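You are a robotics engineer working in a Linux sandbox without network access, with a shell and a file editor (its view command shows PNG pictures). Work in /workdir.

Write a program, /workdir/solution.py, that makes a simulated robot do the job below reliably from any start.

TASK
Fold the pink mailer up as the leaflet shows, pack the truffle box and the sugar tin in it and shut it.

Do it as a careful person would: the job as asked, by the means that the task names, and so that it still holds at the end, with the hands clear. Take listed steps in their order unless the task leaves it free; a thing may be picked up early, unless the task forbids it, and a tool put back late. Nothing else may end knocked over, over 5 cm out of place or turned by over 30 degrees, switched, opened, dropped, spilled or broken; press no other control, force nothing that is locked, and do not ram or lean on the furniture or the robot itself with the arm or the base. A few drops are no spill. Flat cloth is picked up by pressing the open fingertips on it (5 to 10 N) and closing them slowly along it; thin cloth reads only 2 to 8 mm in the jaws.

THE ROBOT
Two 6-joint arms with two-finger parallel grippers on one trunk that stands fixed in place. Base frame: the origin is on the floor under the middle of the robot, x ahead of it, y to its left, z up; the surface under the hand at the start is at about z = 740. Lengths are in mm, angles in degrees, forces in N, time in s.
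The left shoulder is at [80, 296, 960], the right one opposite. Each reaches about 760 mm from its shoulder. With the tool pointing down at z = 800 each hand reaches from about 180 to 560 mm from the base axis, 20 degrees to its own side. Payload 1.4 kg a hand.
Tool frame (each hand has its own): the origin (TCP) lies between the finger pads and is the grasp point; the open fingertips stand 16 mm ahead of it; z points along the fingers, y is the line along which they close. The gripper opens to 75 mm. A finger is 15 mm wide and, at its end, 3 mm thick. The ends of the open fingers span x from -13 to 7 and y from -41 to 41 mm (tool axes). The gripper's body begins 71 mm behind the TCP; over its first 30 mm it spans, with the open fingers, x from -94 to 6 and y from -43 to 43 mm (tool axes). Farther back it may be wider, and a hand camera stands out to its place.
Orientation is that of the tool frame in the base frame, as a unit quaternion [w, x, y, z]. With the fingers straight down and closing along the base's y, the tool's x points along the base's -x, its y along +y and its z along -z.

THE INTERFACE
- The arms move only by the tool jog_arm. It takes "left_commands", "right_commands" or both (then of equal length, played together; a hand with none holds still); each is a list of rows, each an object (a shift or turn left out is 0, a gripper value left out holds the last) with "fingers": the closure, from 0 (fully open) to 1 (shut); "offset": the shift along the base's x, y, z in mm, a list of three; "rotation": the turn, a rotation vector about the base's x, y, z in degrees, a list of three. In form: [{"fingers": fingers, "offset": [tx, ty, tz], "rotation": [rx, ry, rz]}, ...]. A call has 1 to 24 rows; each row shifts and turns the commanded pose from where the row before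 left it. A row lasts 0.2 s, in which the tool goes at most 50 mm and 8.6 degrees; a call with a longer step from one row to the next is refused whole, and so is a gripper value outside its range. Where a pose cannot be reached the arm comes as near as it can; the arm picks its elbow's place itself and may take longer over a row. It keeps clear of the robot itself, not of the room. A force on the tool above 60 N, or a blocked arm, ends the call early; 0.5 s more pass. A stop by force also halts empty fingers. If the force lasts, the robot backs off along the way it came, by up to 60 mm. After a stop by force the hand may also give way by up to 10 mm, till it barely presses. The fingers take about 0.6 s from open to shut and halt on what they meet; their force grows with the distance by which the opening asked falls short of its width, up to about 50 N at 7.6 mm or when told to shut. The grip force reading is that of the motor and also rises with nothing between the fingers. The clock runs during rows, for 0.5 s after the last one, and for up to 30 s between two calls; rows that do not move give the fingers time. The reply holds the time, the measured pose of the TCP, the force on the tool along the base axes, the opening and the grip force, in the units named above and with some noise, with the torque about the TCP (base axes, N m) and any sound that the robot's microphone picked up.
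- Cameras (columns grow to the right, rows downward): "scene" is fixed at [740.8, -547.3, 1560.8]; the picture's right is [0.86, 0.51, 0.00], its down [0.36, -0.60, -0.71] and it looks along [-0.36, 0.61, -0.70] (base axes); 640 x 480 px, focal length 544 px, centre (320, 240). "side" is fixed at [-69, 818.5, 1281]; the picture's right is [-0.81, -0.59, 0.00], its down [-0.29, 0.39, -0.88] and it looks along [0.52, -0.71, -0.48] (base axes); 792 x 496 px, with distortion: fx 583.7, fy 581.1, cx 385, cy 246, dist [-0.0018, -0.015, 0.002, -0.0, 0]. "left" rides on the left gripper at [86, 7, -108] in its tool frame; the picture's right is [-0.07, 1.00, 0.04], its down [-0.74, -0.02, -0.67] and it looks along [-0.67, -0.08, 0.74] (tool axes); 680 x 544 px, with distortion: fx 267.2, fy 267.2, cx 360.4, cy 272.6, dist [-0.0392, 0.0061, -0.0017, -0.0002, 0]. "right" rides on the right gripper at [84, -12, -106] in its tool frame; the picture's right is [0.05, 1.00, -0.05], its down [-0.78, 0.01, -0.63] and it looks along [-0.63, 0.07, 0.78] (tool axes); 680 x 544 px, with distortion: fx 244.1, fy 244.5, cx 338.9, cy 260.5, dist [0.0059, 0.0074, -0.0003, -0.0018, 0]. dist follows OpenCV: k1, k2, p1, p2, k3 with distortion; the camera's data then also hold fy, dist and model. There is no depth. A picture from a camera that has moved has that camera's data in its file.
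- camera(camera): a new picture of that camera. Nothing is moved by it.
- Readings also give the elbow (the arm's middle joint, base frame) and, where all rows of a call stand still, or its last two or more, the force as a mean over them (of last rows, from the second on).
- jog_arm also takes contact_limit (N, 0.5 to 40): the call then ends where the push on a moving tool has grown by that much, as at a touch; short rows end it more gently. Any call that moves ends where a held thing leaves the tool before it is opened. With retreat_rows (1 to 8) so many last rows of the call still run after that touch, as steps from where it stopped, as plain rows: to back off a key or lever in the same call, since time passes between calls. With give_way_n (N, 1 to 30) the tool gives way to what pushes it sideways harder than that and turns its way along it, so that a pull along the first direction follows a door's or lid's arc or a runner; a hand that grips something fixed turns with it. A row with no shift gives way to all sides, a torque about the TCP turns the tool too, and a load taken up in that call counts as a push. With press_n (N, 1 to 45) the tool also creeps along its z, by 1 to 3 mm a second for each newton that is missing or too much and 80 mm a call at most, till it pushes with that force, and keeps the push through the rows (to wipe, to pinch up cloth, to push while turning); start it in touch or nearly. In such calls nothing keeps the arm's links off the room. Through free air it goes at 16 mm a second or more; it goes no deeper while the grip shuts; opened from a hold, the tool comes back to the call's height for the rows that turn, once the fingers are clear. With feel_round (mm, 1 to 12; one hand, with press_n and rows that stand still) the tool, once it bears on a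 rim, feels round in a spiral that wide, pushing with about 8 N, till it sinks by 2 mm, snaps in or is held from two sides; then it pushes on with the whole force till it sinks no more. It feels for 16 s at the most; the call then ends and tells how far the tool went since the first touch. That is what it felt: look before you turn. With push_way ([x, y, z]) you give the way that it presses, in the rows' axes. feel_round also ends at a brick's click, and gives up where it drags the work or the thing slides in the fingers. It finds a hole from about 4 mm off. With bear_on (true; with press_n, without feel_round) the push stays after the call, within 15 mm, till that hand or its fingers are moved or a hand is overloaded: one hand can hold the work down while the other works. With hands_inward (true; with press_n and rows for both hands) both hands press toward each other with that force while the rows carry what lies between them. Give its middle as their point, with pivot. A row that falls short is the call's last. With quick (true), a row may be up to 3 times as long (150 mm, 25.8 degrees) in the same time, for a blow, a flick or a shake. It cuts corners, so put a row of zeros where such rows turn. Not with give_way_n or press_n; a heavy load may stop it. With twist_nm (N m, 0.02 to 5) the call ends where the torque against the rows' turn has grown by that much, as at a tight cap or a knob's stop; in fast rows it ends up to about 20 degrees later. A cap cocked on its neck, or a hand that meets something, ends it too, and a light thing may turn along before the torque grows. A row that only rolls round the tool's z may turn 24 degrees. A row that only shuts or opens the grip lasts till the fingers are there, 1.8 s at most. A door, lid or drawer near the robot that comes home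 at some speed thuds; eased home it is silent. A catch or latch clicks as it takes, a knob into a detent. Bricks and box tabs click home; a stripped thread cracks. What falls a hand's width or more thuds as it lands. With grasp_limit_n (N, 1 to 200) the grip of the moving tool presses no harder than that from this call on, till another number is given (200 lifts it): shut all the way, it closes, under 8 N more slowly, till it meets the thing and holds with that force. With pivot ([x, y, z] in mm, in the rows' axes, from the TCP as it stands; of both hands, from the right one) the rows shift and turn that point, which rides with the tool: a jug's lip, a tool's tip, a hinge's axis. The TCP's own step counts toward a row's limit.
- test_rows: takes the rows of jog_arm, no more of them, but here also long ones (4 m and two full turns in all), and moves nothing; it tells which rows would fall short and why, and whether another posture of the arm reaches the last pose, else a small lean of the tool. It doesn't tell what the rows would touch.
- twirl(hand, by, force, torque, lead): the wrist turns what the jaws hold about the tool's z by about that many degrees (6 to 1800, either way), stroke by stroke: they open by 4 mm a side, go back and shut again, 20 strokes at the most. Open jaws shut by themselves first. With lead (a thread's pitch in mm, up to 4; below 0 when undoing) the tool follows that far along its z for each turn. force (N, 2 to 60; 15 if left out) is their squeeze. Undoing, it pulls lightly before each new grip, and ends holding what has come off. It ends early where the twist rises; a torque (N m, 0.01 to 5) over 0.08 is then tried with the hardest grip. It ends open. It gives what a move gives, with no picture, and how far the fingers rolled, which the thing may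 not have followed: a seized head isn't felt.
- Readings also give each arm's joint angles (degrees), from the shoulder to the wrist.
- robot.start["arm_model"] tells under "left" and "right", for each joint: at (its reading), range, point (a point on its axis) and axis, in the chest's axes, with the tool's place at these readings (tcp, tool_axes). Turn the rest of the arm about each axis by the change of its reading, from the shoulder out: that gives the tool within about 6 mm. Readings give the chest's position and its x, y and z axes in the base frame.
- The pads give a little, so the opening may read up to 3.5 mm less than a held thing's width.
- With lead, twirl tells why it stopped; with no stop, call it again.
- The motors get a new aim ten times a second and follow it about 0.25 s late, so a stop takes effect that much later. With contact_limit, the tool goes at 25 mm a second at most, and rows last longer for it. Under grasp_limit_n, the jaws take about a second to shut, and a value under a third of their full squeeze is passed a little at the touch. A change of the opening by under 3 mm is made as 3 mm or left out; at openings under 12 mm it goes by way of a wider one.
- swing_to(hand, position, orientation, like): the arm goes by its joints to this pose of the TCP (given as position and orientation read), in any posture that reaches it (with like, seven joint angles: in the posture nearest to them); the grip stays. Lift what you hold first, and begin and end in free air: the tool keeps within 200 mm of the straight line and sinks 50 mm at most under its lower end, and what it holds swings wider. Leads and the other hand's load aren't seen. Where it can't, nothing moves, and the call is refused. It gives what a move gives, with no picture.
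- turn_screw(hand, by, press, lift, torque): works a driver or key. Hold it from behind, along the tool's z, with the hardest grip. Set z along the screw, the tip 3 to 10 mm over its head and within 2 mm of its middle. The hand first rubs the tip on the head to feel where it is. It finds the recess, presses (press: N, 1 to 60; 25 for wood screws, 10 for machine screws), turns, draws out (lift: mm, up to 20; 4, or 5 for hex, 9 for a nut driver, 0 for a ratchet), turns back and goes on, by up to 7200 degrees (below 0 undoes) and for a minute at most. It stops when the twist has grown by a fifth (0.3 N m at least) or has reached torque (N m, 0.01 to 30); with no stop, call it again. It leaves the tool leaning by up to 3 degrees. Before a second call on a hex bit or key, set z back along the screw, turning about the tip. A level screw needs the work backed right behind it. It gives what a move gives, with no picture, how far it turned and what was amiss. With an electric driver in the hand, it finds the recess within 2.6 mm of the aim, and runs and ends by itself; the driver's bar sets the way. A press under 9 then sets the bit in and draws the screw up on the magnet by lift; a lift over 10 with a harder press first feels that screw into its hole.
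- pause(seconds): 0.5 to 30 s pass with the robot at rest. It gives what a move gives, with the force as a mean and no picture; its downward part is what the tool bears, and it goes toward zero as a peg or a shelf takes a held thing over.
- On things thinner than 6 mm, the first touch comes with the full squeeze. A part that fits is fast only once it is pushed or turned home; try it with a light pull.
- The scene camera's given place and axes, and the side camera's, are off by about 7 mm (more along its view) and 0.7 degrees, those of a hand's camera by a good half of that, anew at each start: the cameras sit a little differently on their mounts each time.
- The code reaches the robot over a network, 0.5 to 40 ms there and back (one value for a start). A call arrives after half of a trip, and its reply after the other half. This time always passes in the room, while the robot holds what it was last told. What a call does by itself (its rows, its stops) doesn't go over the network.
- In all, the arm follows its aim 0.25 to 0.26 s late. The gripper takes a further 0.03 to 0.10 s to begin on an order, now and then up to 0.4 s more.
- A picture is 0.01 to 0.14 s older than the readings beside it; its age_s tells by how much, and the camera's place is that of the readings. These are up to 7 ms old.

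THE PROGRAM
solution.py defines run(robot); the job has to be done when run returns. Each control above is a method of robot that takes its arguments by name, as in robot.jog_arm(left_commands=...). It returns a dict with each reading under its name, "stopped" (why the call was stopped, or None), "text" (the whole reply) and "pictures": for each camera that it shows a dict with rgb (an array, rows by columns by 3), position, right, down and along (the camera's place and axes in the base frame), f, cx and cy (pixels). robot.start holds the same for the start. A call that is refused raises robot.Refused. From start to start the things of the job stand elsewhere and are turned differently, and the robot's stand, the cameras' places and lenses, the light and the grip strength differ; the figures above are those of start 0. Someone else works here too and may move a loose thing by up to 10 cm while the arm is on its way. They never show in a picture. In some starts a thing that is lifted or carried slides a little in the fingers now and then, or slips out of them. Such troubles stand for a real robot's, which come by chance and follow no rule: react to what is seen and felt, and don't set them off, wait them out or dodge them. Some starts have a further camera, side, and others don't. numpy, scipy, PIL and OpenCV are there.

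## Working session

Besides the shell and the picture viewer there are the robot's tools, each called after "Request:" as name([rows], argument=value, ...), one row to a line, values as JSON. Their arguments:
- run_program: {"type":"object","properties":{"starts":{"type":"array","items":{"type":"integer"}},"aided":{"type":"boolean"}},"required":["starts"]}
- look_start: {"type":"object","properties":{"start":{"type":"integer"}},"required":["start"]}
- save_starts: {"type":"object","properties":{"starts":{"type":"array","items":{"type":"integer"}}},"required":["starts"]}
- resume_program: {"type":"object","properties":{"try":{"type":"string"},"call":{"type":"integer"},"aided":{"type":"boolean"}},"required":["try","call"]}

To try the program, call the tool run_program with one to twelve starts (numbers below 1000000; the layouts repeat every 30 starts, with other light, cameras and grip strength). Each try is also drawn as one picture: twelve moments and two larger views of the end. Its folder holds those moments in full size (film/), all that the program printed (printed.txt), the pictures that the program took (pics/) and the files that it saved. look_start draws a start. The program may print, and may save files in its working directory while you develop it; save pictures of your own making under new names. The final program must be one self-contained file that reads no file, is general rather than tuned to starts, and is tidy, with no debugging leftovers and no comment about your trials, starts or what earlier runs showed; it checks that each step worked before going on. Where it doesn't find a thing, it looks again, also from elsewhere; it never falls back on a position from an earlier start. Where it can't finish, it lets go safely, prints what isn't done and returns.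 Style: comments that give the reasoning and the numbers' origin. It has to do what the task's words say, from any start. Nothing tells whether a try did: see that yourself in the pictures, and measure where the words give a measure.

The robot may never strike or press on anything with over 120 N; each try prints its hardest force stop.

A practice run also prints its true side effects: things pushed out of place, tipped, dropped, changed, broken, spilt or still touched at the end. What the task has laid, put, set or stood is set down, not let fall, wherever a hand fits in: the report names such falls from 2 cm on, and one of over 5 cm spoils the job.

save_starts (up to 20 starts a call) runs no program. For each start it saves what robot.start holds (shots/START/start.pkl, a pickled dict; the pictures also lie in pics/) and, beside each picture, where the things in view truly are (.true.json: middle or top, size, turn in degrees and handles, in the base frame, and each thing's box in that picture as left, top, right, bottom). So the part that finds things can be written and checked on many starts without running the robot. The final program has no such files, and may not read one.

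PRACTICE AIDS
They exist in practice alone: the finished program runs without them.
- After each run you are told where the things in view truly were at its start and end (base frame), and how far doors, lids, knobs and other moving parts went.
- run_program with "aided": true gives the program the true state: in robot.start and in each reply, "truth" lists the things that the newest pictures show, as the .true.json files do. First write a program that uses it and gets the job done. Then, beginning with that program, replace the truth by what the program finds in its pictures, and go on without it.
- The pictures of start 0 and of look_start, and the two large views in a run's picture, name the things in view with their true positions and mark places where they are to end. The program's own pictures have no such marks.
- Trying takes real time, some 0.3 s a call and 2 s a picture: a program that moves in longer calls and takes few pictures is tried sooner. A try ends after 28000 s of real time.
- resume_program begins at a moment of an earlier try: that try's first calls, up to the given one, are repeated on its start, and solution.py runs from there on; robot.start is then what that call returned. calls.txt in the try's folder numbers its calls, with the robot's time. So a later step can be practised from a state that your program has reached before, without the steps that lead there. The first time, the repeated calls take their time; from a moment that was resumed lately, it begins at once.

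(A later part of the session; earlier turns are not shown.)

View /workdir/dev/leaf.png

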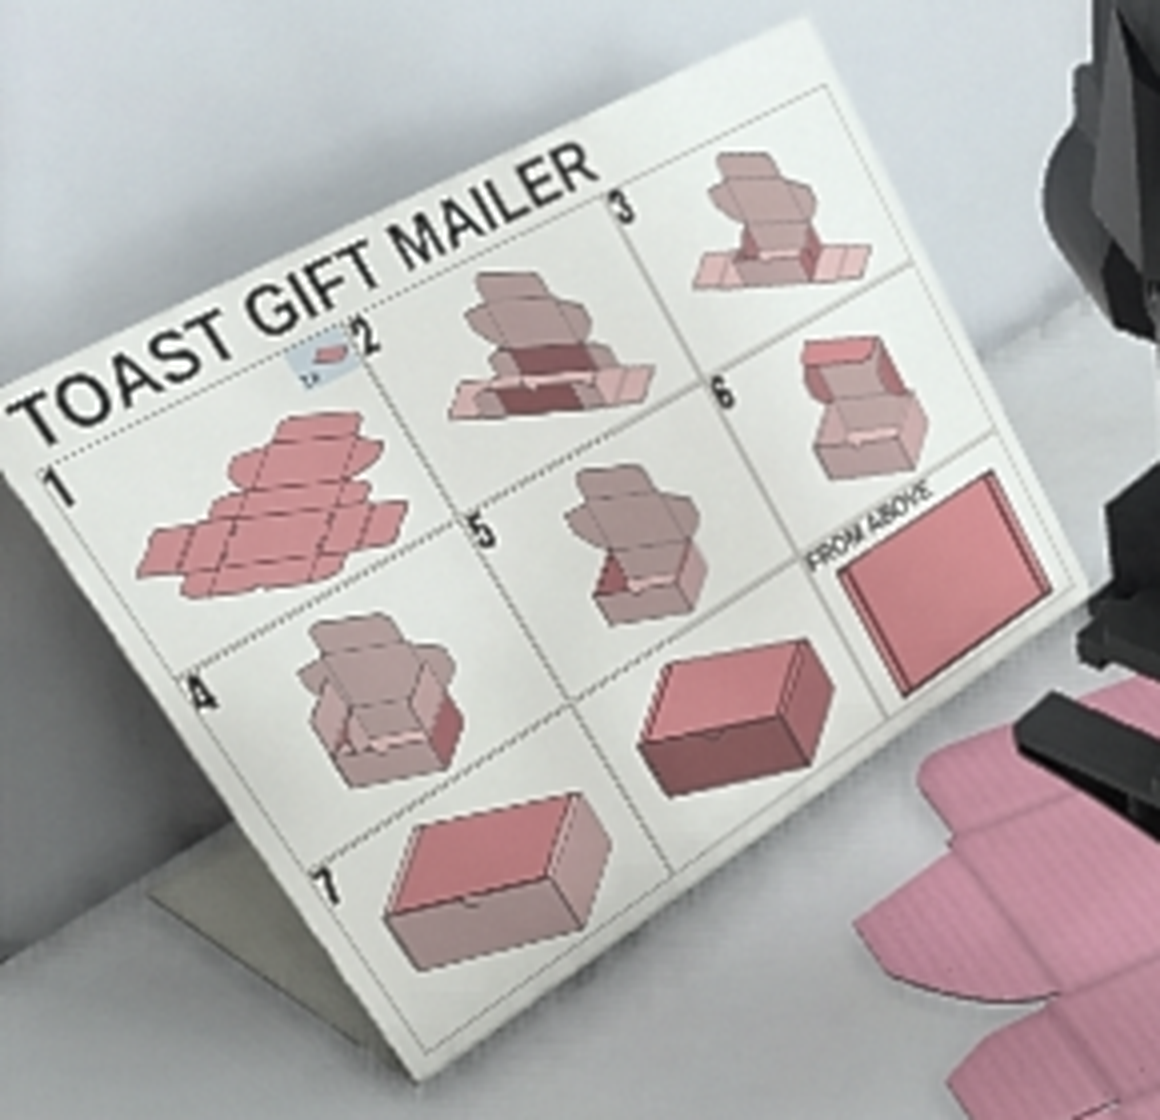

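Request:
run_program(starts=[200,201,202,203,204,205,206,207,208,209])

```text
start 200: the program ran to its end; ended at 1027 s after 519 calls; force stops 0; side effects: none; picture: runs/154_start200/film.png
truly, at the start (base frame, mm): pink mailer middle [398.0, -65.0, 740.0], turned -124.0 degrees; truffle box middle [340.0, 366.0, 749.0], turned 65.0 degrees; pink mailer inside top [401.0, -67.0, 741.0], turned -124.0 degrees; sugar tin middle [387.0, -306.0, 748.0], turned 56.0 degrees; battery middle [351.0, -544.0, 753.0], turned -83.0 degrees; battery middle [391.0, -539.0, 753.0], turned -83.0 degrees; battery rest middle [371.0, -541.0, 746.0], turned -83.0 degrees; pink mailer left front ear middle [387.0, 83.0, 740.0], turned to -0.0 degrees (shut 90.0, open 0.0); pink mailer left wall top middle [489.0, 71.0, 740.0], turned to -0.0 degrees (shut 90.0, open 0.0); pink mailer left inner wall middle [510.0, 102.0, 740.0], turned to -0.0 degrees (shut 90.0, open 0.0); pink mailer left outer wall middle [469.0, 41.0, 740.0], turned to -0.0 degrees (shut 90.0, open 0.0); white globe middle [510.0, -516.0, 763.0], turned 35.0 degrees; pink mailer front wall middle [321.0, -13.0, 740.0], turned to 0.0 degrees (shut 90.0, open 0.0); white globe middle [544.0, -564.0, 763.0], turned 35.0 degrees; marquee heart middle [420.0, -730.0, 751.0], turned -92.0 degrees; white globe middle [558.0, -482.0, 763.0], turned 35.0 degrees
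truly, at the end (base frame, mm): truffle box middle [448.0, 10.0, 752.0], turned -90.0 degrees; sugar tin middle [396.0, -13.0, 751.0], turned 60.0 degrees; copper post middle [284.0, 413.0, 769.0], turned 1.0 degrees; copper post middle [270.0, 513.0, 769.0], turned 33.0 degrees; battery middle [351.0, -544.0, 753.0], turned -83.0 degrees; battery middle [391.0, -539.0, 753.0], turned -83.0 degrees; battery rest middle [371.0, -541.0, 746.0], turned -83.0 degrees; pink mailer left wall top middle [415.0, 90.0, 807.0], turned to 93.8 degrees (shut 90.0, open 0.0); copper post middle [275.0, 569.0, 769.0], turned 35.0 degrees; pink mailer right wall top middle [414.0, -90.0, 807.0], turned to 93.6 degrees (shut 90.0, open 0.0); white globe middle [510.0, -516.0, 763.0], turned 35.0 degrees; pink mailer left front ear middle [382.0, 90.0, 772.0], turned to 89.5 degrees (shut 90.0, open 0.0); pink mailer left outer wall middle [415.0, 93.0, 774.0], turned to 89.6 degrees (shut 90.0, open 0.0); pink mailer right outer wall middle [414.0, -94.0, 774.0], turned to 89.6 degrees (shut 90.0, open 0.0); pink mailer left inner wall middle [415.0, 86.0, 773.0], turned to 85.6 degrees (shut 90.0, open 0.0); white globe middle [558.0, -482.0, 763.0], turned 35.0 degrees
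truly, parts that move: pink mailer left front ear turns from 90 (shut) to 0 (open) degrees: -0 at the start, -76.5 to 149.5 on the way, 89.5 at the end; pink mailer left wall top turns from 90 (shut) to 0 (open) degrees: -0 at the start, -0 to 94.9 on the way, 93.8 at the end; pink mailer left inner wall turns from 90 (shut) to 0 (open) degrees: -0 at the start, -0 to 127.1 on the way, 85.6 at the end; pink mailer left outer wall turns from 90 (shut) to 0 (open) degrees: -0 at the start, -1.1 to 90.5 on the way, 89.6 at the end; pink mailer front wall turns from 90 (shut) to 0 (open) degrees: 0 at the start, 0 to 160.7 on the way, 89.4 at the end; pink mailer right inner wall turns from 90 (shut) to 0 (open) degrees: 0 at the start, 0 to 122.5 on the way, 85.7 at the end; pink mailer right wall top turns from 90 (shut) to 0 (open) degrees: 0 at the start, 0 to 94.8 on the way, 93.6 at the end; pink mailer right back ear turns from 90 (shut) to 0 (open) degrees: 0 at the start, 0 to 157.5 on the way, 89.5 at the end
The mailer is folded, packed and shut.

start 201: the program ran to its end; ended at 1012 s after 524 calls; force stops 0; side effects: none; picture: runs/154_start201/film.png
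truly, at the start (base frame, mm): pink mailer middle [382.0, 38.0, 747.0], turned -86.0 degrees; truffle box middle [544.0, 301.0, 755.0], turned 23.0 degrees; pink mailer inside top [386.0, 38.0, 748.0], turned -86.0 degrees; sugar tin middle [346.0, -356.0, 754.0], turned 160.0 degrees; copper post middle [259.0, 445.0, 776.0], turned 49.0 degrees; copper post middle [250.0, 502.0, 776.0], turned -23.0 degrees; copper post middle [292.0, 380.0, 776.0], turned -50.0 degrees; copper post middle [254.0, 605.0, 776.0], turned -49.0 degrees; pink mailer right front ear middle [300.0, -85.0, 747.0], turned to -0.0 degrees (shut 90.0, open 0.0); pink mailer right wall top middle [394.0, -126.0, 746.0], turned to 0.0 degrees (shut 90.0, open 0.0); pink mailer right outer wall middle [392.0, -89.0, 747.0], turned to -0.0 degrees (shut 90.0, open 0.0); pink mailer right inner wall middle [397.0, -162.0, 746.0], turned to 0.0 degrees (shut 90.0, open 0.0); napkin holder middle [477.0, 493.0, 760.0], turned -79.0 degrees; pink mailer front wall middle [290.0, 30.0, 747.0], turned to 0.0 degrees (shut 90.0, open 0.0); pink mailer right back ear middle [482.0, -71.0, 747.0], turned to 0.0 degrees (shut 90.0, open 0.0); pink mailer left inner wall middle [366.0, 237.0, 747.0], turned to -0.0 degrees (shut 90.0, open 0.0)
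truly, at the end (base frame, mm): pink mailer middle [421.0, -8.0, 746.0], turned -90.0 degrees; truffle box middle [456.0, -6.0, 758.0], turned -90.0 degrees; pink mailer inside top [425.0, -8.0, 748.0], turned -90.0 degrees; sugar tin middle [404.0, -22.0, 757.0], turned 172.0 degrees; copper post middle [292.0, 380.0, 776.0], turned -50.0 degrees; copper post middle [259.0, 445.0, 776.0], turned 49.0 degrees; copper post middle [250.0, 502.0, 776.0], turned -23.0 degrees; napkin holder middle [477.0, 493.0, 760.0], turned -79.0 degrees; pink mailer right wall top middle [421.0, -98.0, 813.0], turned to 93.0 degrees (shut 90.0, open 0.0); pink mailer left wall top middle [421.0, 83.0, 813.0], turned to 93.1 degrees (shut 90.0, open 0.0); pink mailer right outer wall middle [421.0, -101.0, 780.0], turned to 89.6 degrees (shut 90.0, open 0.0); pink mailer right inner wall middle [421.0, -94.0, 780.0], turned to 86.4 degrees (shut 90.0, open 0.0); pink mailer left front ear middle [388.0, 83.0, 779.0], turned to 89.5 degrees (shut 90.0, open 0.0); pink mailer right lid wing middle [422.0, -86.0, 787.0], turned to 98.9 degrees (shut 90.0, open 0.0); white globe middle [478.0, -564.0, 770.0], turned -56.0 degrees; pink mailer left outer wall middle [421.0, 86.0, 780.0], turned to 89.6 degrees (shut 90.0, open 0.0)
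truly, parts that move: pink mailer right front ear turns from 90 (shut) to 0 (open) degrees: -0 at the start, -75.7 to 149.5 on the way, 89.5 at the end; pink mailer right wall top turns from 90 (shut) to 0 (open) degrees: 0 at the start, 0 to 94.4 on the way, 93 at the end; pink mailer right outer wall turns from 90 (shut) to 0 (open) degrees: -0 at the start, -0.8 to 90.5 on the way, 89.6 at the end; pink mailer right inner wall turns from 90 (shut) to 0 (open) degrees: 0 at the start, 0 to 124.8 on the way, 86.4 at the end; pink mailer front wall turns from 90 (shut) to 0 (open) degrees: 0 at the start, 0 to 160.4 on the way, 89.4 at the end; pink mailer right back ear turns from 90 (shut) to 0 (open) degrees: 0 at the start, 0 to 154.4 on the way, 89.5 at the end; pink mailer left inner wall turns from 90 (shut) to 0 (open) degrees: -0 at the start, -0 to 123.4 on the way, 86.3 at the end; pink mailer left wall top turns from 90 (shut) to 0 (open) degrees: -0 at the start, -0 to 94.9 on the way, 93.1 at the end
The mailer is folded, packed and shut.

start 202: the program ran to its end; ended at 1018 s after 512 calls; force stops 0; side effects: none; picture: runs/154_start202/film.png
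truly, at the start (base frame, mm): pink mailer middle [360.0, -45.0, 742.0], turned -123.0 degrees; truffle box middle [605.0, 130.0, 751.0], turned -99.0 degrees; pink mailer inside top [363.0, -47.0, 743.0], turned -123.0 degrees; sugar tin middle [360.0, -307.0, 749.0], turned 114.0 degrees; pink mailer right back ear middle [372.0, -192.0, 742.0], turned to 0.0 degrees (shut 90.0, open 0.0); pink mailer right wall top middle [270.0, -182.0, 742.0], turned to 0.0 degrees (shut 90.0, open 0.0); pink mailer right outer wall middle [290.0, -151.0, 742.0], turned to -0.0 degrees (shut 90.0, open 0.0); pink mailer right inner wall middle [250.0, -212.0, 742.0], turned to 0.0 degrees (shut 90.0, open 0.0); copper post middle [338.0, 412.0, 771.0], turned 0.0 degrees; pink mailer right lid wing middle [455.0, -235.0, 742.0], turned to 0.0 degrees (shut 90.0, open 0.0); copper post middle [364.0, 464.0, 771.0], turned -46.0 degrees; copper post middle [338.0, 348.0, 771.0], turned -9.0 degrees; pink mailer back wall middle [437.0, -95.0, 742.0], turned to -0.0 degrees (shut 90.0, open 0.0); pink mailer right front ear middle [220.0, -92.0, 742.0], turned to -0.0 degrees (shut 90.0, open 0.0); pink mailer lid middle [513.0, -145.0, 742.0], turned to -0.0 degrees (shut 90.0, open 0.0); copper post middle [347.0, 583.0, 771.0], turned -8.0 degrees
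truly, at the end (base frame, mm): pink mailer middle [406.0, -7.0, 742.0], turned -96.0 degrees; truffle box middle [440.0, -12.0, 754.0], turned 83.0 degrees; pink mailer inside top [410.0, -8.0, 743.0], turned -96.0 degrees; sugar tin middle [390.0, -19.0, 752.0], turned 109.0 degrees; copper post middle [338.0, 348.0, 771.0], turned -9.0 degrees; copper post middle [338.0, 412.0, 771.0], turned 0.0 degrees; copper post middle [364.0, 464.0, 771.0], turned -46.0 degrees; white globe middle [425.0, -514.0, 765.0], turned 34.0 degrees; white globe middle [375.0, -547.0, 765.0], turned 34.0 degrees; pink mailer right wall top middle [396.0, -97.0, 809.0], turned to 93.2 degrees (shut 90.0, open 0.0); copper post middle [347.0, 583.0, 771.0], turned -8.0 degrees; pink mailer right outer wall middle [396.0, -100.0, 775.0], turned to 89.6 degrees (shut 90.0, open 0.0); globe holder middle [417.0, -555.0, 746.0], turned -56.0 degrees; pink mailer left wall top middle [416.0, 83.0, 809.0], turned to 93.2 degrees (shut 90.0, open 0.0); pink mailer right front ear middle [363.0, -93.0, 774.0], turned to 89.5 degrees (shut 90.0, open 0.0); pink mailer right inner wall middle [396.0, -93.0, 775.0], turned to 86.2 degrees (shut 90.0, open 0.0)
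truly, parts that move: pink mailer right back ear turns from 90 (shut) to 0 (open) degrees: 0 at the start, 0 to 153.2 on the way, 89.5 at the end; pink mailer right wall top turns from 90 (shut) to 0 (open) degrees: 0 at the start, 0 to 94.9 on the way, 93.2 at the end; pink mailer right outer wall turns from 90 (shut) to 0 (open) degrees: -0 at the start, -0 to 90.5 on the way, 89.6 at the end; pink mailer right inner wall turns from 90 (shut) to 0 (open) degrees: 0 at the start, 0 to 127 on the way, 86.2 at the end; pink mailer right lid wing turns from 90 (shut) to 0 (open) degrees: 0 at the start, 0 to 170.6 on the way, 100.7 at the end; pink mailer back wall turns from 90 (shut) to 0 (open) degrees: -0 at the start, -1.2 to 90.8 on the way, 90.5 at the end; pink mailer right front ear turns from 90 (shut) to 0 (open) degrees: -0 at the start, -75.4 to 150 on the way, 89.5 at the end; pink mailer lid turns from 90 (shut) to 0 (open) degrees: -0 at the start, -25.6 to 91.5 on the way, 90.9 at the end
The mailer is folded, packed and shut.

start 203: the program ran to its end; ended at 1018 s after 534 calls; force stops 0; side effects: none; picture: runs/154_start203/film.png
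truly, at the start (base frame, mm): pink mailer middle [366.0, 98.0, 741.0], turned -75.0 degrees; truffle box middle [449.0, 401.0, 750.0], turned -12.0 degrees; pink mailer inside top [370.0, 99.0, 743.0], turned -75.0 degrees; sugar tin middle [456.0, -296.0, 750.0], turned -23.0 degrees; pink mailer right front ear middle [309.0, -39.0, 741.0], turned to -0.0 degrees (shut 90.0, open 0.0); pink mailer left outer wall middle [332.0, 220.0, 741.0], turned to -0.0 degrees (shut 90.0, open 0.0); pink mailer left wall top middle [323.0, 256.0, 741.0], turned to -0.0 degrees (shut 90.0, open 0.0); pink mailer left back ear middle [423.0, 234.0, 741.0], turned to 0.0 degrees (shut 90.0, open 0.0); pink mailer right wall top middle [410.0, -60.0, 741.0], turned to 0.0 degrees (shut 90.0, open 0.0); pink mailer right outer wall middle [400.0, -25.0, 741.0], turned to -0.0 degrees (shut 90.0, open 0.0); pink mailer left front ear middle [247.0, 186.0, 741.0], turned to -0.0 degrees (shut 90.0, open 0.0); pink mailer right inner wall middle [419.0, -95.0, 741.0], turned to 0.0 degrees (shut 90.0, open 0.0); pink mailer left inner wall middle [313.0, 291.0, 741.0], turned to -0.0 degrees (shut 90.0, open 0.0); pink mailer back wall middle [455.0, 122.0, 741.0], turned to -0.0 degrees (shut 90.0, open 0.0); pink mailer front wall middle [277.0, 73.0, 741.0], turned to 0.0 degrees (shut 90.0, open 0.0); pink mailer left lid wing middle [515.0, 250.0, 741.0], turned to 0.0 degrees (shut 90.0, open 0.0)
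truly, at the end (base frame, mm): truffle box middle [452.0, -5.0, 753.0], turned -93.0 degrees; sugar tin middle [401.0, -20.0, 753.0], turned 53.0 degrees; white globe middle [444.0, -381.0, 764.0], turned -3.0 degrees; white globe middle [441.0, -438.0, 764.0], turned -3.0 degrees; battery middle [319.0, -474.0, 754.0], turned -102.0 degrees; battery middle [281.0, -466.0, 754.0], turned -102.0 degrees; battery rest middle [300.0, -470.0, 747.0], turned -102.0 degrees; white globe middle [502.0, -384.0, 764.0], turned -3.0 degrees; globe holder middle [472.0, -411.0, 745.0], turned -93.0 degrees; white globe middle [499.0, -442.0, 764.0], turned -3.0 degrees; copper post middle [271.0, 538.0, 771.0], turned 42.0 degrees; pink mailer right wall top middle [412.0, -99.0, 808.0], turned to 92.8 degrees (shut 90.0, open 0.0); pink mailer left wall top middle [423.0, 81.0, 808.0], turned to 93.0 degrees (shut 90.0, open 0.0); pink mailer right outer wall middle [412.0, -103.0, 775.0], turned to 89.6 degrees (shut 90.0, open 0.0); pink mailer right inner wall middle [412.0, -95.0, 775.0], turned to 86.6 degrees (shut 90.0, open 0.0); copper post middle [221.0, 561.0, 771.0], turned 1.0 degrees
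truly, parts that move: pink mailer right front ear turns from 90 (shut) to 0 (open) degrees: -0 at the start, -73.8 to 150 on the way, 89.5 at the end; pink mailer left outer wall turns from 90 (shut) to 0 (open) degrees: -0 at the start, -0 to 90.5 on the way, 89.6 at the end; pink mailer left wall top turns from 90 (shut) to 0 (open) degrees: -0 at the start, -0 to 95 on the way, 93 at the end; pink mailer left back ear turns from 90 (shut) to 0 (open) degrees: 0 at the start, 0 to 153.7 on the way, 89.5 at the end; pink mailer right wall top turns from 90 (shut) to 0 (open) degrees: 0 at the start, 0 to 94.5 on the way, 92.8 at the end; pink mailer right outer wall turns from 90 (shut) to 0 (open) degrees: -0 at the start, -0 to 90.5 on the way, 89.6 at the end; pink mailer left front ear turns from 90 (shut) to 0 (open) degrees: -0 at the start, -73.8 to 150 on the way, 89.5 at the end; pink mailer right inner wall turns from 90 (shut) to 0 (open) degrees: 0 at the start, 0 to 128.9 on the way, 86.6 at the end
The mailer is folded, packed and shut.

start 204: the program ran to its end; ended at 973 s after 494 calls; force stops 0; side effects: none; picture: runs/154_start204/film.png
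truly, at the start (base frame, mm): pink mailer middle [446.0, 158.0, 749.0], turned -55.0 degrees; truffle box middle [333.0, 479.0, 759.0], turned 171.0 degrees; pink mailer inside top [449.0, 160.0, 751.0], turned -55.0 degrees; sugar tin middle [567.0, -209.0, 758.0], turned -154.0 degrees; pink mailer left front ear middle [304.0, 200.0, 749.0], turned to -0.0 degrees (shut 90.0, open 0.0); pink mailer left wall top middle [351.0, 292.0, 749.0], turned to -0.0 degrees (shut 90.0, open 0.0); pink mailer left outer wall middle [372.0, 261.0, 749.0], turned to -0.0 degrees (shut 90.0, open 0.0); pink mailer left inner wall middle [330.0, 321.0, 749.0], turned to -0.0 degrees (shut 90.0, open 0.0); battery middle [460.0, -374.0, 763.0], turned -119.0 degrees; battery rest middle [477.0, -384.0, 756.0], turned -119.0 degrees; battery middle [496.0, -394.0, 763.0], turned -119.0 degrees; pink mailer left back ear middle [453.0, 306.0, 749.0], turned to 0.0 degrees (shut 90.0, open 0.0); pink mailer front wall middle [371.0, 105.0, 749.0], turned to 0.0 degrees (shut 90.0, open 0.0); pink mailer back wall middle [522.0, 212.0, 749.0], turned to -0.0 degrees (shut 90.0, open 0.0); pink mailer left lid wing middle [534.0, 352.0, 749.0], turned to 0.0 degrees (shut 90.0, open 0.0); white globe middle [574.0, -293.0, 773.0], turned 16.0 degrees
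truly, at the end (base frame, mm): pink mailer middle [416.0, -5.0, 749.0], turned -91.0 degrees; truffle box middle [451.0, -4.0, 762.0], turned 89.0 degrees; pink mailer inside top [420.0, -5.0, 751.0], turned -91.0 degrees; sugar tin middle [402.0, -20.0, 761.0], turned 170.0 degrees; battery middle [460.0, -374.0, 763.0], turned -119.0 degrees; battery rest middle [477.0, -384.0, 756.0], turned -119.0 degrees; battery middle [496.0, -394.0, 763.0], turned -119.0 degrees; pink mailer right wall top middle [415.0, -95.0, 816.0], turned to 91.5 degrees (shut 90.0, open 0.0); pink mailer left wall top middle [417.0, 85.0, 816.0], turned to 93.6 degrees (shut 90.0, open 0.0); white globe middle [574.0, -293.0, 773.0], turned 16.0 degrees; pink mailer right front ear middle [382.0, -95.0, 782.0], turned to 89.5 degrees (shut 90.0, open 0.0); pink mailer right outer wall middle [415.0, -99.0, 783.0], turned to 89.6 degrees (shut 90.0, open 0.0); pink mailer left front ear middle [384.0, 85.0, 782.0], turned to 89.5 degrees (shut 90.0, open 0.0); white globe middle [591.0, -351.0, 773.0], turned 16.0 degrees; pink mailer right inner wall middle [415.0, -91.0, 783.0], turned to 87.8 degrees (shut 90.0, open 0.0); pink mailer left outer wall middle [417.0, 89.0, 783.0], turned to 89.6 degrees (shut 90.0, open 0.0)
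truly, parts that move: pink mailer left front ear turns from 90 (shut) to 0 (open) degrees: -0 at the start, -77.2 to 149.9 on the way, 89.5 at the end; pink mailer left wall top turns from 90 (shut) to 0 (open) degrees: -0 at the start, -0.1 to 94.9 on the way, 93.6 at the end; pink mailer left outer wall turns from 90 (shut) to 0 (open) degrees: -0 at the start, -0 to 90.5 on the way, 89.6 at the end; pink mailer left inner wall turns from 90 (shut) to 0 (open) degrees: -0 at the start, -0 to 128.2 on the way, 85.8 at the end; pink mailer left back ear turns from 90 (shut) to 0 (open) degrees: 0 at the start, 0 to 157.8 on the way, 89.5 at the end; pink mailer front wall turns from 90 (shut) to 0 (open) degrees: 0 at the start, 0 to 160.9 on the way, 89.4 at the end; pink mailer back wall turns from 90 (shut) to 0 (open) degrees: -0 at the start, -1.3 to 91.1 on the way, 90.8 at the end; pink mailer left lid wing turns from 90 (shut) to 0 (open) degrees: 0 at the start, -0.1 to 171.6 on the way, 101.4 at the end
The mailer is folded, packed and shut.

start 205: the program ran to its end; ended at 1034 s after 536 calls; force stops 0; side effects: none; picture: runs/154_start205/film.png
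truly, at the start (base frame, mm): pink mailer middle [451.0, -92.0, 747.0], turned -39.0 degrees; truffle box middle [552.0, 294.0, 757.0], turned -79.0 degrees; pink mailer inside top [454.0, -89.0, 749.0], turned -39.0 degrees; sugar tin middle [380.0, -268.0, 755.0], turned -132.0 degrees; battery middle [211.0, -439.0, 761.0], turned -62.0 degrees; battery middle [247.0, -420.0, 761.0], turned -62.0 degrees; battery rest middle [229.0, -430.0, 754.0], turned -62.0 degrees; pink mailer left inner wall middle [296.0, 35.0, 747.0], turned to 0.0 degrees (shut 90.0, open 0.0); white globe middle [342.0, -427.0, 771.0], turned -52.0 degrees; pink mailer left wall top middle [324.0, 12.0, 747.0], turned to 0.0 degrees (shut 90.0, open 0.0); white globe middle [379.0, -474.0, 771.0], turned -52.0 degrees; pink mailer left back ear middle [419.0, 53.0, 747.0], turned to 0.0 degrees (shut 90.0, open 0.0); pink mailer left outer wall middle [353.0, -11.0, 747.0], turned to -0.0 degrees (shut 90.0, open 0.0); globe holder middle [384.0, -432.0, 752.0], turned -142.0 degrees; white globe middle [389.0, -389.0, 771.0], turned -52.0 degrees; pink mailer left lid wing middle [485.0, 118.0, 747.0], turned to 0.0 degrees (shut 90.0, open 0.0)
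truly, at the end (base frame, mm): pink mailer middle [411.0, 6.0, 747.0], turned -92.0 degrees; truffle box middle [446.0, 11.0, 760.0], turned -93.0 degrees; sugar tin middle [396.0, -7.0, 758.0], turned -129.0 degrees; white globe middle [389.0, -389.0, 771.0], turned -52.0 degrees; white globe middle [342.0, -427.0, 771.0], turned -52.0 degrees; white globe middle [427.0, -437.0, 771.0], turned -52.0 degrees; battery middle [247.0, -420.0, 761.0], turned -62.0 degrees; white globe middle [379.0, -474.0, 771.0], turned -52.0 degrees; globe holder middle [384.0, -432.0, 752.0], turned -142.0 degrees; battery rest middle [229.0, -430.0, 754.0], turned -62.0 degrees; copper post middle [356.0, 503.0, 777.0], turned -55.0 degrees; battery middle [211.0, -439.0, 761.0], turned -62.0 degrees; copper post middle [415.0, 522.0, 777.0], turned 10.0 degrees; pink mailer left wall top middle [415.0, 96.0, 814.0], turned to 93.5 degrees (shut 90.0, open 0.0); pink mailer left front ear middle [382.0, 98.0, 780.0], turned to 89.5 degrees (shut 90.0, open 0.0); pink mailer right wall top middle [407.0, -84.0, 814.0], turned to 91.7 degrees (shut 90.0, open 0.0)
truly, parts that move: pink mailer left inner wall turns from 90 (shut) to 0 (open) degrees: 0 at the start, 0 to 126.5 on the way, 85.9 at the end; pink mailer left wall top turns from 90 (shut) to 0 (open) degrees: 0 at the start, 0 to 94.9 on the way, 93.5 at the end; pink mailer left back ear turns from 90 (shut) to 0 (open) degrees: 0 at the start, 0 to 155.6 on the way, 89.5 at the end; pink mailer left outer wall turns from 90 (shut) to 0 (open) degrees: -0 at the start, -0 to 90.5 on the way, 89.6 at the end; pink mailer left lid wing turns from 90 (shut) to 0 (open) degrees: 0 at the start, -0.2 to 172 on the way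, 101.7 at the end; pink mailer right front ear turns from 90 (shut) to 0 (open) degrees: -0 at the start, -76.9 to 149.4 on the way, 89.5 at the end; pink mailer front wall turns from 90 (shut) to 0 (open) degrees: 0 at the start, 0 to 160.8 on the way, 89.4 at the end; pink mailer left front ear turns from 90 (shut) to 0 (open) degrees: -0 at the start, -76.9 to 150 on the way, 89.5 at the end
The mailer is folded, packed and shut.

start 206: the program ran to its end; ended at 907 s after 470 calls; force stops 0; side effects: none; picture: runs/154_start206/film.png
truly, at the start (base frame, mm): pink mailer middle [439.0, 161.0, 740.0], turned -59.0 degrees; truffle box middle [465.0, 480.0, 749.0], turned -118.0 degrees; pink mailer inside top [443.0, 163.0, 741.0], turned -59.0 degrees; sugar tin middle [625.0, -194.0, 748.0], turned -128.0 degrees; pink mailer left front ear middle [301.0, 214.0, 740.0], turned to -0.0 degrees (shut 90.0, open 0.0); pink mailer left wall top middle [355.0, 302.0, 740.0], turned to -0.0 degrees (shut 90.0, open 0.0); pink mailer left outer wall middle [374.0, 270.0, 740.0], turned to -0.0 degrees (shut 90.0, open 0.0); pink mailer left inner wall middle [337.0, 333.0, 740.0], turned to -0.0 degrees (shut 90.0, open 0.0); pink mailer front wall middle [360.0, 114.0, 740.0], turned to 0.0 degrees (shut 90.0, open 0.0); pink mailer left back ear middle [458.0, 307.0, 740.0], turned to 0.0 degrees (shut 90.0, open 0.0); battery middle [497.0, -422.0, 753.0], turned -87.0 degrees; pink mailer back wall middle [519.0, 208.0, 740.0], turned to -0.0 degrees (shut 90.0, open 0.0); battery rest middle [518.0, -421.0, 746.0], turned -87.0 degrees; battery middle [539.0, -420.0, 753.0], turned -87.0 degrees; pink mailer left lid wing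 middle [542.0, 347.0, 740.0], turned to 0.0 degrees (shut 90.0, open 0.0); pink mailer right front ear middle [420.0, 14.0, 740.0], turned to -0.0 degrees (shut 90.0, open 0.0)
truly, at the end (base frame, mm): pink mailer middle [440.0, -1.0, 740.0], turned -93.0 degrees; truffle box middle [471.0, 0.0, 752.0], turned 87.0 degrees; pink mailer inside top [444.0, -1.0, 741.0], turned -93.0 degrees; sugar tin middle [676.0, -207.0, 748.0], turned -128.0 degrees; battery middle [497.0, -422.0, 753.0], turned -87.0 degrees; battery rest middle [518.0, -421.0, 746.0], turned -87.0 degrees; pink mailer right lid wing middle [494.0, -110.0, 865.0], turned to 1.4 degrees (shut 90.0, open 0.0); battery middle [539.0, -420.0, 753.0], turned -87.0 degrees; pink mailer left lid wing middle [505.0, 103.0, 865.0], turned to 0.3 degrees (shut 90.0, open 0.0); white globe middle [576.0, -323.0, 764.0], turned -22.0 degrees; pink mailer right wall top middle [436.0, -91.0, 807.0], turned to 93.8 degrees (shut 90.0, open 0.0); pink mailer left wall top middle [445.0, 90.0, 807.0], turned to 92.9 degrees (shut 90.0, open 0.0); pink mailer left front ear middle [411.0, 91.0, 772.0], turned to 89.5 degrees (shut 90.0, open 0.0); pink mailer right outer wall middle [436.0, -94.0, 774.0], turned to 89.6 degrees (shut 90.0, open 0.0); pink mailer left outer wall middle [445.0, 93.0, 774.0], turned to 89.6 degrees (shut 90.0, open 0.0); pink mailer right inner wall middle [436.0, -87.0, 773.0], turned to 85.6 degrees (shut 90.0, open 0.0)
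truly, parts that move: pink mailer left front ear turns from 90 (shut) to 0 (open) degrees: -0 at the start, -77.6 to 149.7 on the way, 89.5 at the end; pink mailer left wall top turns from 90 (shut) to 0 (open) degrees: -0 at the start, -0.2 to 95 on the way, 92.9 at the end; pink mailer left outer wall turns from 90 (shut) to 0 (open) degrees: -0 at the start, -0 to 90.5 on the way, 89.6 at the end; pink mailer left inner wall turns from 90 (shut) to 0 (open) degrees: -0 at the start, -0.2 to 127 on the way, 86.5 at the end; pink mailer front wall turns from 90 (shut) to 0 (open) degrees: 0 at the start, 0 to 161 on the way, 89.1 at the end; pink mailer left back ear turns from 90 (shut) to 0 (open) degrees: 0 at the start, 0 to 158.5 on the way, 89.5 at the end; pink mailer back wall turns from 90 (shut) to 0 (open) degrees: -0 at the start, -0 to 89.4 on the way, 89.4 at the end; pink mailer left lid wing turns from 90 (shut) to 0 (open) degrees: 0 at the start, 0 to 0.4 on the way, 0.3 at the end
Could not pack the sugar tin: the hands find no room.
Could not pack the sugar tin: the hands find no room.
Could not pack the sugar tin: the hands find no room.
Could not pack the sugar tin: the hands find no room.
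Could not pack the sugar tin: the hands find no room.
Giving up: 5 attempts to pack the sugar tin have failed. Not done: pack the sugar tin, fold the right lid wing, fold the left lid wing, fold the tuck flap, tuck in the lid, press home the lid.

start 207: the program ran to its end; ended at 1020 s after 537 calls; force stops 0; side effects: none; picture: runs/154_start207/film.png
truly, at the start (base frame, mm): pink mailer middle [405.0, 88.0, 740.0], turned -82.0 degrees; truffle box middle [471.0, 417.0, 749.0], turned -113.0 degrees; pink mailer inside top [409.0, 88.0, 741.0], turned -82.0 degrees; sugar tin middle [490.0, -221.0, 747.0], turned 97.0 degrees; copper post middle [262.0, 584.0, 769.0], turned 34.0 degrees; copper post middle [312.0, 603.0, 769.0], turned 14.0 degrees; copper post middle [325.0, 518.0, 769.0], turned 9.0 degrees; copper post middle [259.0, 661.0, 769.0], turned -12.0 degrees; battery middle [275.0, -526.0, 752.0], turned -88.0 degrees; battery middle [314.0, -525.0, 752.0], turned -88.0 degrees; battery rest middle [294.0, -525.0, 745.0], turned -88.0 degrees; white globe middle [468.0, -446.0, 763.0], turned 36.0 degrees; napkin holder middle [482.0, 629.0, 753.0], turned -77.0 degrees; white globe middle [515.0, -412.0, 763.0], turned 36.0 degrees; white globe middle [502.0, -493.0, 763.0], turned 36.0 degrees; globe holder middle [508.0, -452.0, 744.0], turned -54.0 degrees
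truly, at the end (base frame, mm): pink mailer middle [416.0, -7.0, 740.0], turned -94.0 degrees; truffle box middle [449.0, -10.0, 752.0], turned 86.0 degrees; pink mailer inside top [420.0, -7.0, 741.0], turned -94.0 degrees; sugar tin middle [397.0, -20.0, 750.0], turned 96.0 degrees; white globe middle [468.0, -446.0, 763.0], turned 36.0 degrees; copper post middle [325.0, 518.0, 769.0], turned 9.0 degrees; white globe middle [515.0, -412.0, 763.0], turned 36.0 degrees; battery middle [314.0, -525.0, 752.0], turned -88.0 degrees; battery middle [275.0, -526.0, 752.0], turned -88.0 degrees; battery rest middle [294.0, -525.0, 745.0], turned -88.0 degrees; white globe middle [502.0, -493.0, 763.0], turned 36.0 degrees; globe holder middle [508.0, -452.0, 744.0], turned -54.0 degrees; pink mailer right wall top middle [410.0, -97.0, 806.0], turned to 93.3 degrees (shut 90.0, open 0.0); white globe middle [549.0, -459.0, 763.0], turned 36.0 degrees; copper post middle [262.0, 584.0, 769.0], turned 34.0 degrees; pink mailer right front ear middle [377.0, -95.0, 772.0], turned to 89.5 degrees (shut 90.0, open 0.0)
truly, parts that move: pink mailer left inner wall turns from 90 (shut) to 0 (open) degrees: -0 at the start, -0 to 130.1 on the way, 85.6 at the end; pink mailer left wall top turns from 90 (shut) to 0 (open) degrees: -0 at the start, -0 to 94.9 on the way, 93.8 at the end; pink mailer left outer wall turns from 90 (shut) to 0 (open) degrees: -0 at the start, -0.2 to 90.4 on the way, 89.6 at the end; pink mailer left front ear turns from 90 (shut) to 0 (open) degrees: -0 at the start, -76.5 to 149.8 on the way, 89.5 at the end; pink mailer left back ear turns from 90 (shut) to 0 (open) degrees: 0 at the start, 0 to 147.2 on the way, 89.6 at the end; pink mailer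 front wall turns from 90 (shut) to 0 (open) degrees: 0 at the start, 0 to 160.7 on the way, 89.4 at the end; pink mailer back wall turns from 90 (shut) to 0 (open) degrees: -0 at the start, -0.1 to 91.1 on the way, 90.8 at the end; pink mailer right front ear turns from 90 (shut) to 0 (open) degrees: -0 at the start, -76.5 to 150 on the way, 89.5 at the end
The mailer is folded, packed and shut.

start 208: the program ran to its end; ended at 995 s after 499 calls; force stops 0; side effects: none; picture: runs/154_start208/film.png
truly, at the start (base frame, mm): pink mailer middle [374.0, -47.0, 746.0], turned -113.0 degrees; truffle box middle [559.0, 214.0, 755.0], turned -7.0 degrees; pink mailer inside top [377.0, -49.0, 747.0], turned -113.0 degrees; sugar tin middle [484.0, -395.0, 754.0], turned -111.0 degrees; battery middle [309.0, -534.0, 759.0], turned -84.0 degrees; battery middle [267.0, -538.0, 759.0], turned -84.0 degrees; white globe middle [390.0, -558.0, 770.0], turned -18.0 degrees; battery rest middle [288.0, -536.0, 752.0], turned -84.0 degrees; white globe middle [370.0, -617.0, 770.0], turned -18.0 degrees; white globe middle [448.0, -578.0, 770.0], turned -18.0 degrees; globe holder middle [409.0, -597.0, 750.0], turned -108.0 degrees; white globe middle [429.0, -636.0, 770.0], turned -18.0 degrees; pink mailer left front ear middle [334.0, 95.0, 746.0], turned to -0.0 degrees (shut 90.0, open 0.0); pink mailer front wall middle [289.0, -12.0, 746.0], turned to 0.0 degrees (shut 90.0, open 0.0); pink mailer left outer wall middle [423.0, 70.0, 746.0], turned to -0.0 degrees (shut 90.0, open 0.0); pink mailer left wall top middle [437.0, 104.0, 746.0], turned to -0.0 degrees (shut 90.0, open 0.0)
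truly, at the end (base frame, mm): pink mailer middle [423.0, -4.0, 746.0], turned -93.0 degrees; truffle box middle [456.0, -2.0, 758.0], turned -93.0 degrees; pink mailer inside top [427.0, -4.0, 747.0], turned -93.0 degrees; sugar tin middle [404.0, -18.0, 757.0], turned -102.0 degrees; copper post middle [341.0, 354.0, 775.0], turned -60.0 degrees; copper post middle [318.0, 467.0, 775.0], turned -9.0 degrees; copper post middle [364.0, 511.0, 775.0], turned 7.0 degrees; battery middle [309.0, -534.0, 759.0], turned -84.0 degrees; battery middle [267.0, -538.0, 759.0], turned -84.0 degrees; battery rest middle [288.0, -536.0, 752.0], turned -84.0 degrees; white globe middle [390.0, -558.0, 770.0], turned -18.0 degrees; pink mailer right wall top middle [419.0, -94.0, 812.0], turned to 92.2 degrees (shut 90.0, open 0.0); pink mailer left wall top middle [428.0, 86.0, 812.0], turned to 93.8 degrees (shut 90.0, open 0.0); pink mailer right front ear middle [386.0, -92.0, 778.0], turned to 89.5 degrees (shut 90.0, open 0.0); pink mailer right outer wall middle [418.0, -97.0, 779.0], turned to 89.6 degrees (shut 90.0, open 0.0); pink mailer left front ear middle [395.0, 88.0, 778.0], turned to 89.5 degrees (shut 90.0, open 0.0)
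truly, parts that move: pink mailer left front ear turns from 90 (shut) to 0 (open) degrees: -0 at the start, -24.4 to 149.8 on the way, 89.5 at the end; pink mailer front wall turns from 90 (shut) to 0 (open) degrees: 0 at the start, 0 to 145.3 on the way, 89.4 at the end; pink mailer left outer wall turns from 90 (shut) to 0 (open) degrees: -0 at the start, -0 to 90.4 on the way, 89.6 at the end; pink mailer left wall top turns from 90 (shut) to 0 (open) degrees: -0 at the start, -0 to 94.9 on the way, 93.8 at the end; pink mailer left inner wall turns from 90 (shut) to 0 (open) degrees: -0 at the start, -0 to 126.8 on the way, 85.6 at the end; pink mailer right inner wall turns from 90 (shut) to 0 (open) degrees: 0 at the start, 0 to 122.7 on the way, 87.2 at the end; pink mailer right wall top turns from 90 (shut) to 0 (open) degrees: 0 at the start, -0.8 to 94.9 on the way, 92.2 at the end; pink mailer right back ear turns from 90 (shut) to 0 (open) degrees: 0 at the start, 0 to 153.1 on the way, 89.5 at the end
The mailer is folded, packed and shut.

start 209: the program ran to its end; ended at 1015 s after 521 calls; force stops 0; side effects: none; picture: runs/154_start209/film.png
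truly, at the start (base frame, mm): pink mailer middle [451.0, 214.0, 739.0], turned -94.0 degrees; truffle box middle [597.0, 484.0, 749.0], turned 159.0 degrees; pink mailer inside top [455.0, 214.0, 741.0], turned -94.0 degrees; sugar tin middle [633.0, -92.0, 746.0], turned -68.0 degrees; battery middle [458.0, -416.0, 753.0], turned -59.0 degrees; copper post middle [274.0, 521.0, 769.0], turned 58.0 degrees; copper post middle [240.0, 705.0, 769.0], turned -34.0 degrees; copper post middle [297.0, 688.0, 769.0], turned -39.0 degrees; battery middle [494.0, -395.0, 753.0], turned -59.0 degrees; battery rest middle [475.0, -405.0, 745.0], turned -59.0 degrees; copper post middle [257.0, 782.0, 769.0], turned -1.0 degrees; white globe middle [568.0, -327.0, 764.0], turned -34.0 degrees; white globe middle [619.0, -361.0, 764.0], turned -34.0 degrees; white globe middle [603.0, -276.0, 764.0], turned -34.0 degrees; globe holder middle [611.0, -319.0, 744.0], turned -124.0 degrees; napkin holder middle [472.0, 666.0, 753.0], turned -80.0 degrees
truly, at the end (base frame, mm): pink mailer middle [405.0, -4.0, 739.0], turned -91.0 degrees; truffle box middle [441.0, 4.0, 752.0], turned 89.0 degrees; pink mailer inside top [409.0, -4.0, 741.0], turned -91.0 degrees; sugar tin middle [392.0, -20.0, 749.0], turned -67.0 degrees; battery middle [458.0, -416.0, 753.0], turned -59.0 degrees; battery middle [494.0, -395.0, 753.0], turned -59.0 degrees; battery rest middle [475.0, -405.0, 745.0], turned -59.0 degrees; copper post middle [274.0, 521.0, 769.0], turned 58.0 degrees; pink mailer right wall top middle [404.0, -94.0, 806.0], turned to 91.7 degrees (shut 90.0, open 0.0); pink mailer left wall top middle [407.0, 86.0, 806.0], turned to 93.8 degrees (shut 90.0, open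 0.0); white globe middle [568.0, -327.0, 764.0], turned -34.0 degrees; pink mailer right front ear middle [371.0, -94.0, 772.0], turned to 89.5 degrees (shut 90.0, open 0.0); pink mailer right outer wall middle [404.0, -98.0, 773.0], turned to 89.6 degrees (shut 90.0, open 0.0); pink mailer left front ear middle [374.0, 86.0, 772.0], turned to 89.5 degrees (shut 90.0, open 0.0); pink mailer right inner wall middle [404.0, -91.0, 773.0], turned to 87.6 degrees (shut 90.0, open 0.0); pink mailer left outer wall middle [407.0, 89.0, 773.0], turned to 89.6 degrees (shut 90.0, open 0.0)
truly, parts that move: pink mailer left front ear turns from 90 (shut) to 0 (open) degrees: -0 at the start, -73 to 149.5 on the way, 89.5 at the end; pink mailer front wall turns from 90 (shut) to 0 (open) degrees: 0 at the start, 0 to 159.6 on the way, 89.4 at the end; pink mailer left outer wall turns from 90 (shut) to 0 (open) degrees: -0 at the start, -0.2 to 90.5 on the way, 89.6 at the end; pink mailer left wall top turns from 90 (shut) to 0 (open) degrees: -0 at the start, -0 to 95.1 on the way, 93.8 at the end; pink mailer left inner wall turns from 90 (shut) to 0 (open) degrees: -0 at the start, -0 to 122.9 on the way, 85.6 at the end; pink mailer left back ear turns from 90 (shut) to 0 (open) degrees: 0 at the start, 0 to 162.1 on the way, 89.5 at the end; pink mailer right front ear turns from 90 (shut) to 0 (open) degrees: -0 at the start, -73 to 150 on the way, 89.5 at the end; pink mailer right outer wall turns from 90 (shut) to 0 (open) degrees: -0 at the start, -0.3 to 90.4 on the way, 89.6 at the end
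The mailer is folded, packed and shut.
```

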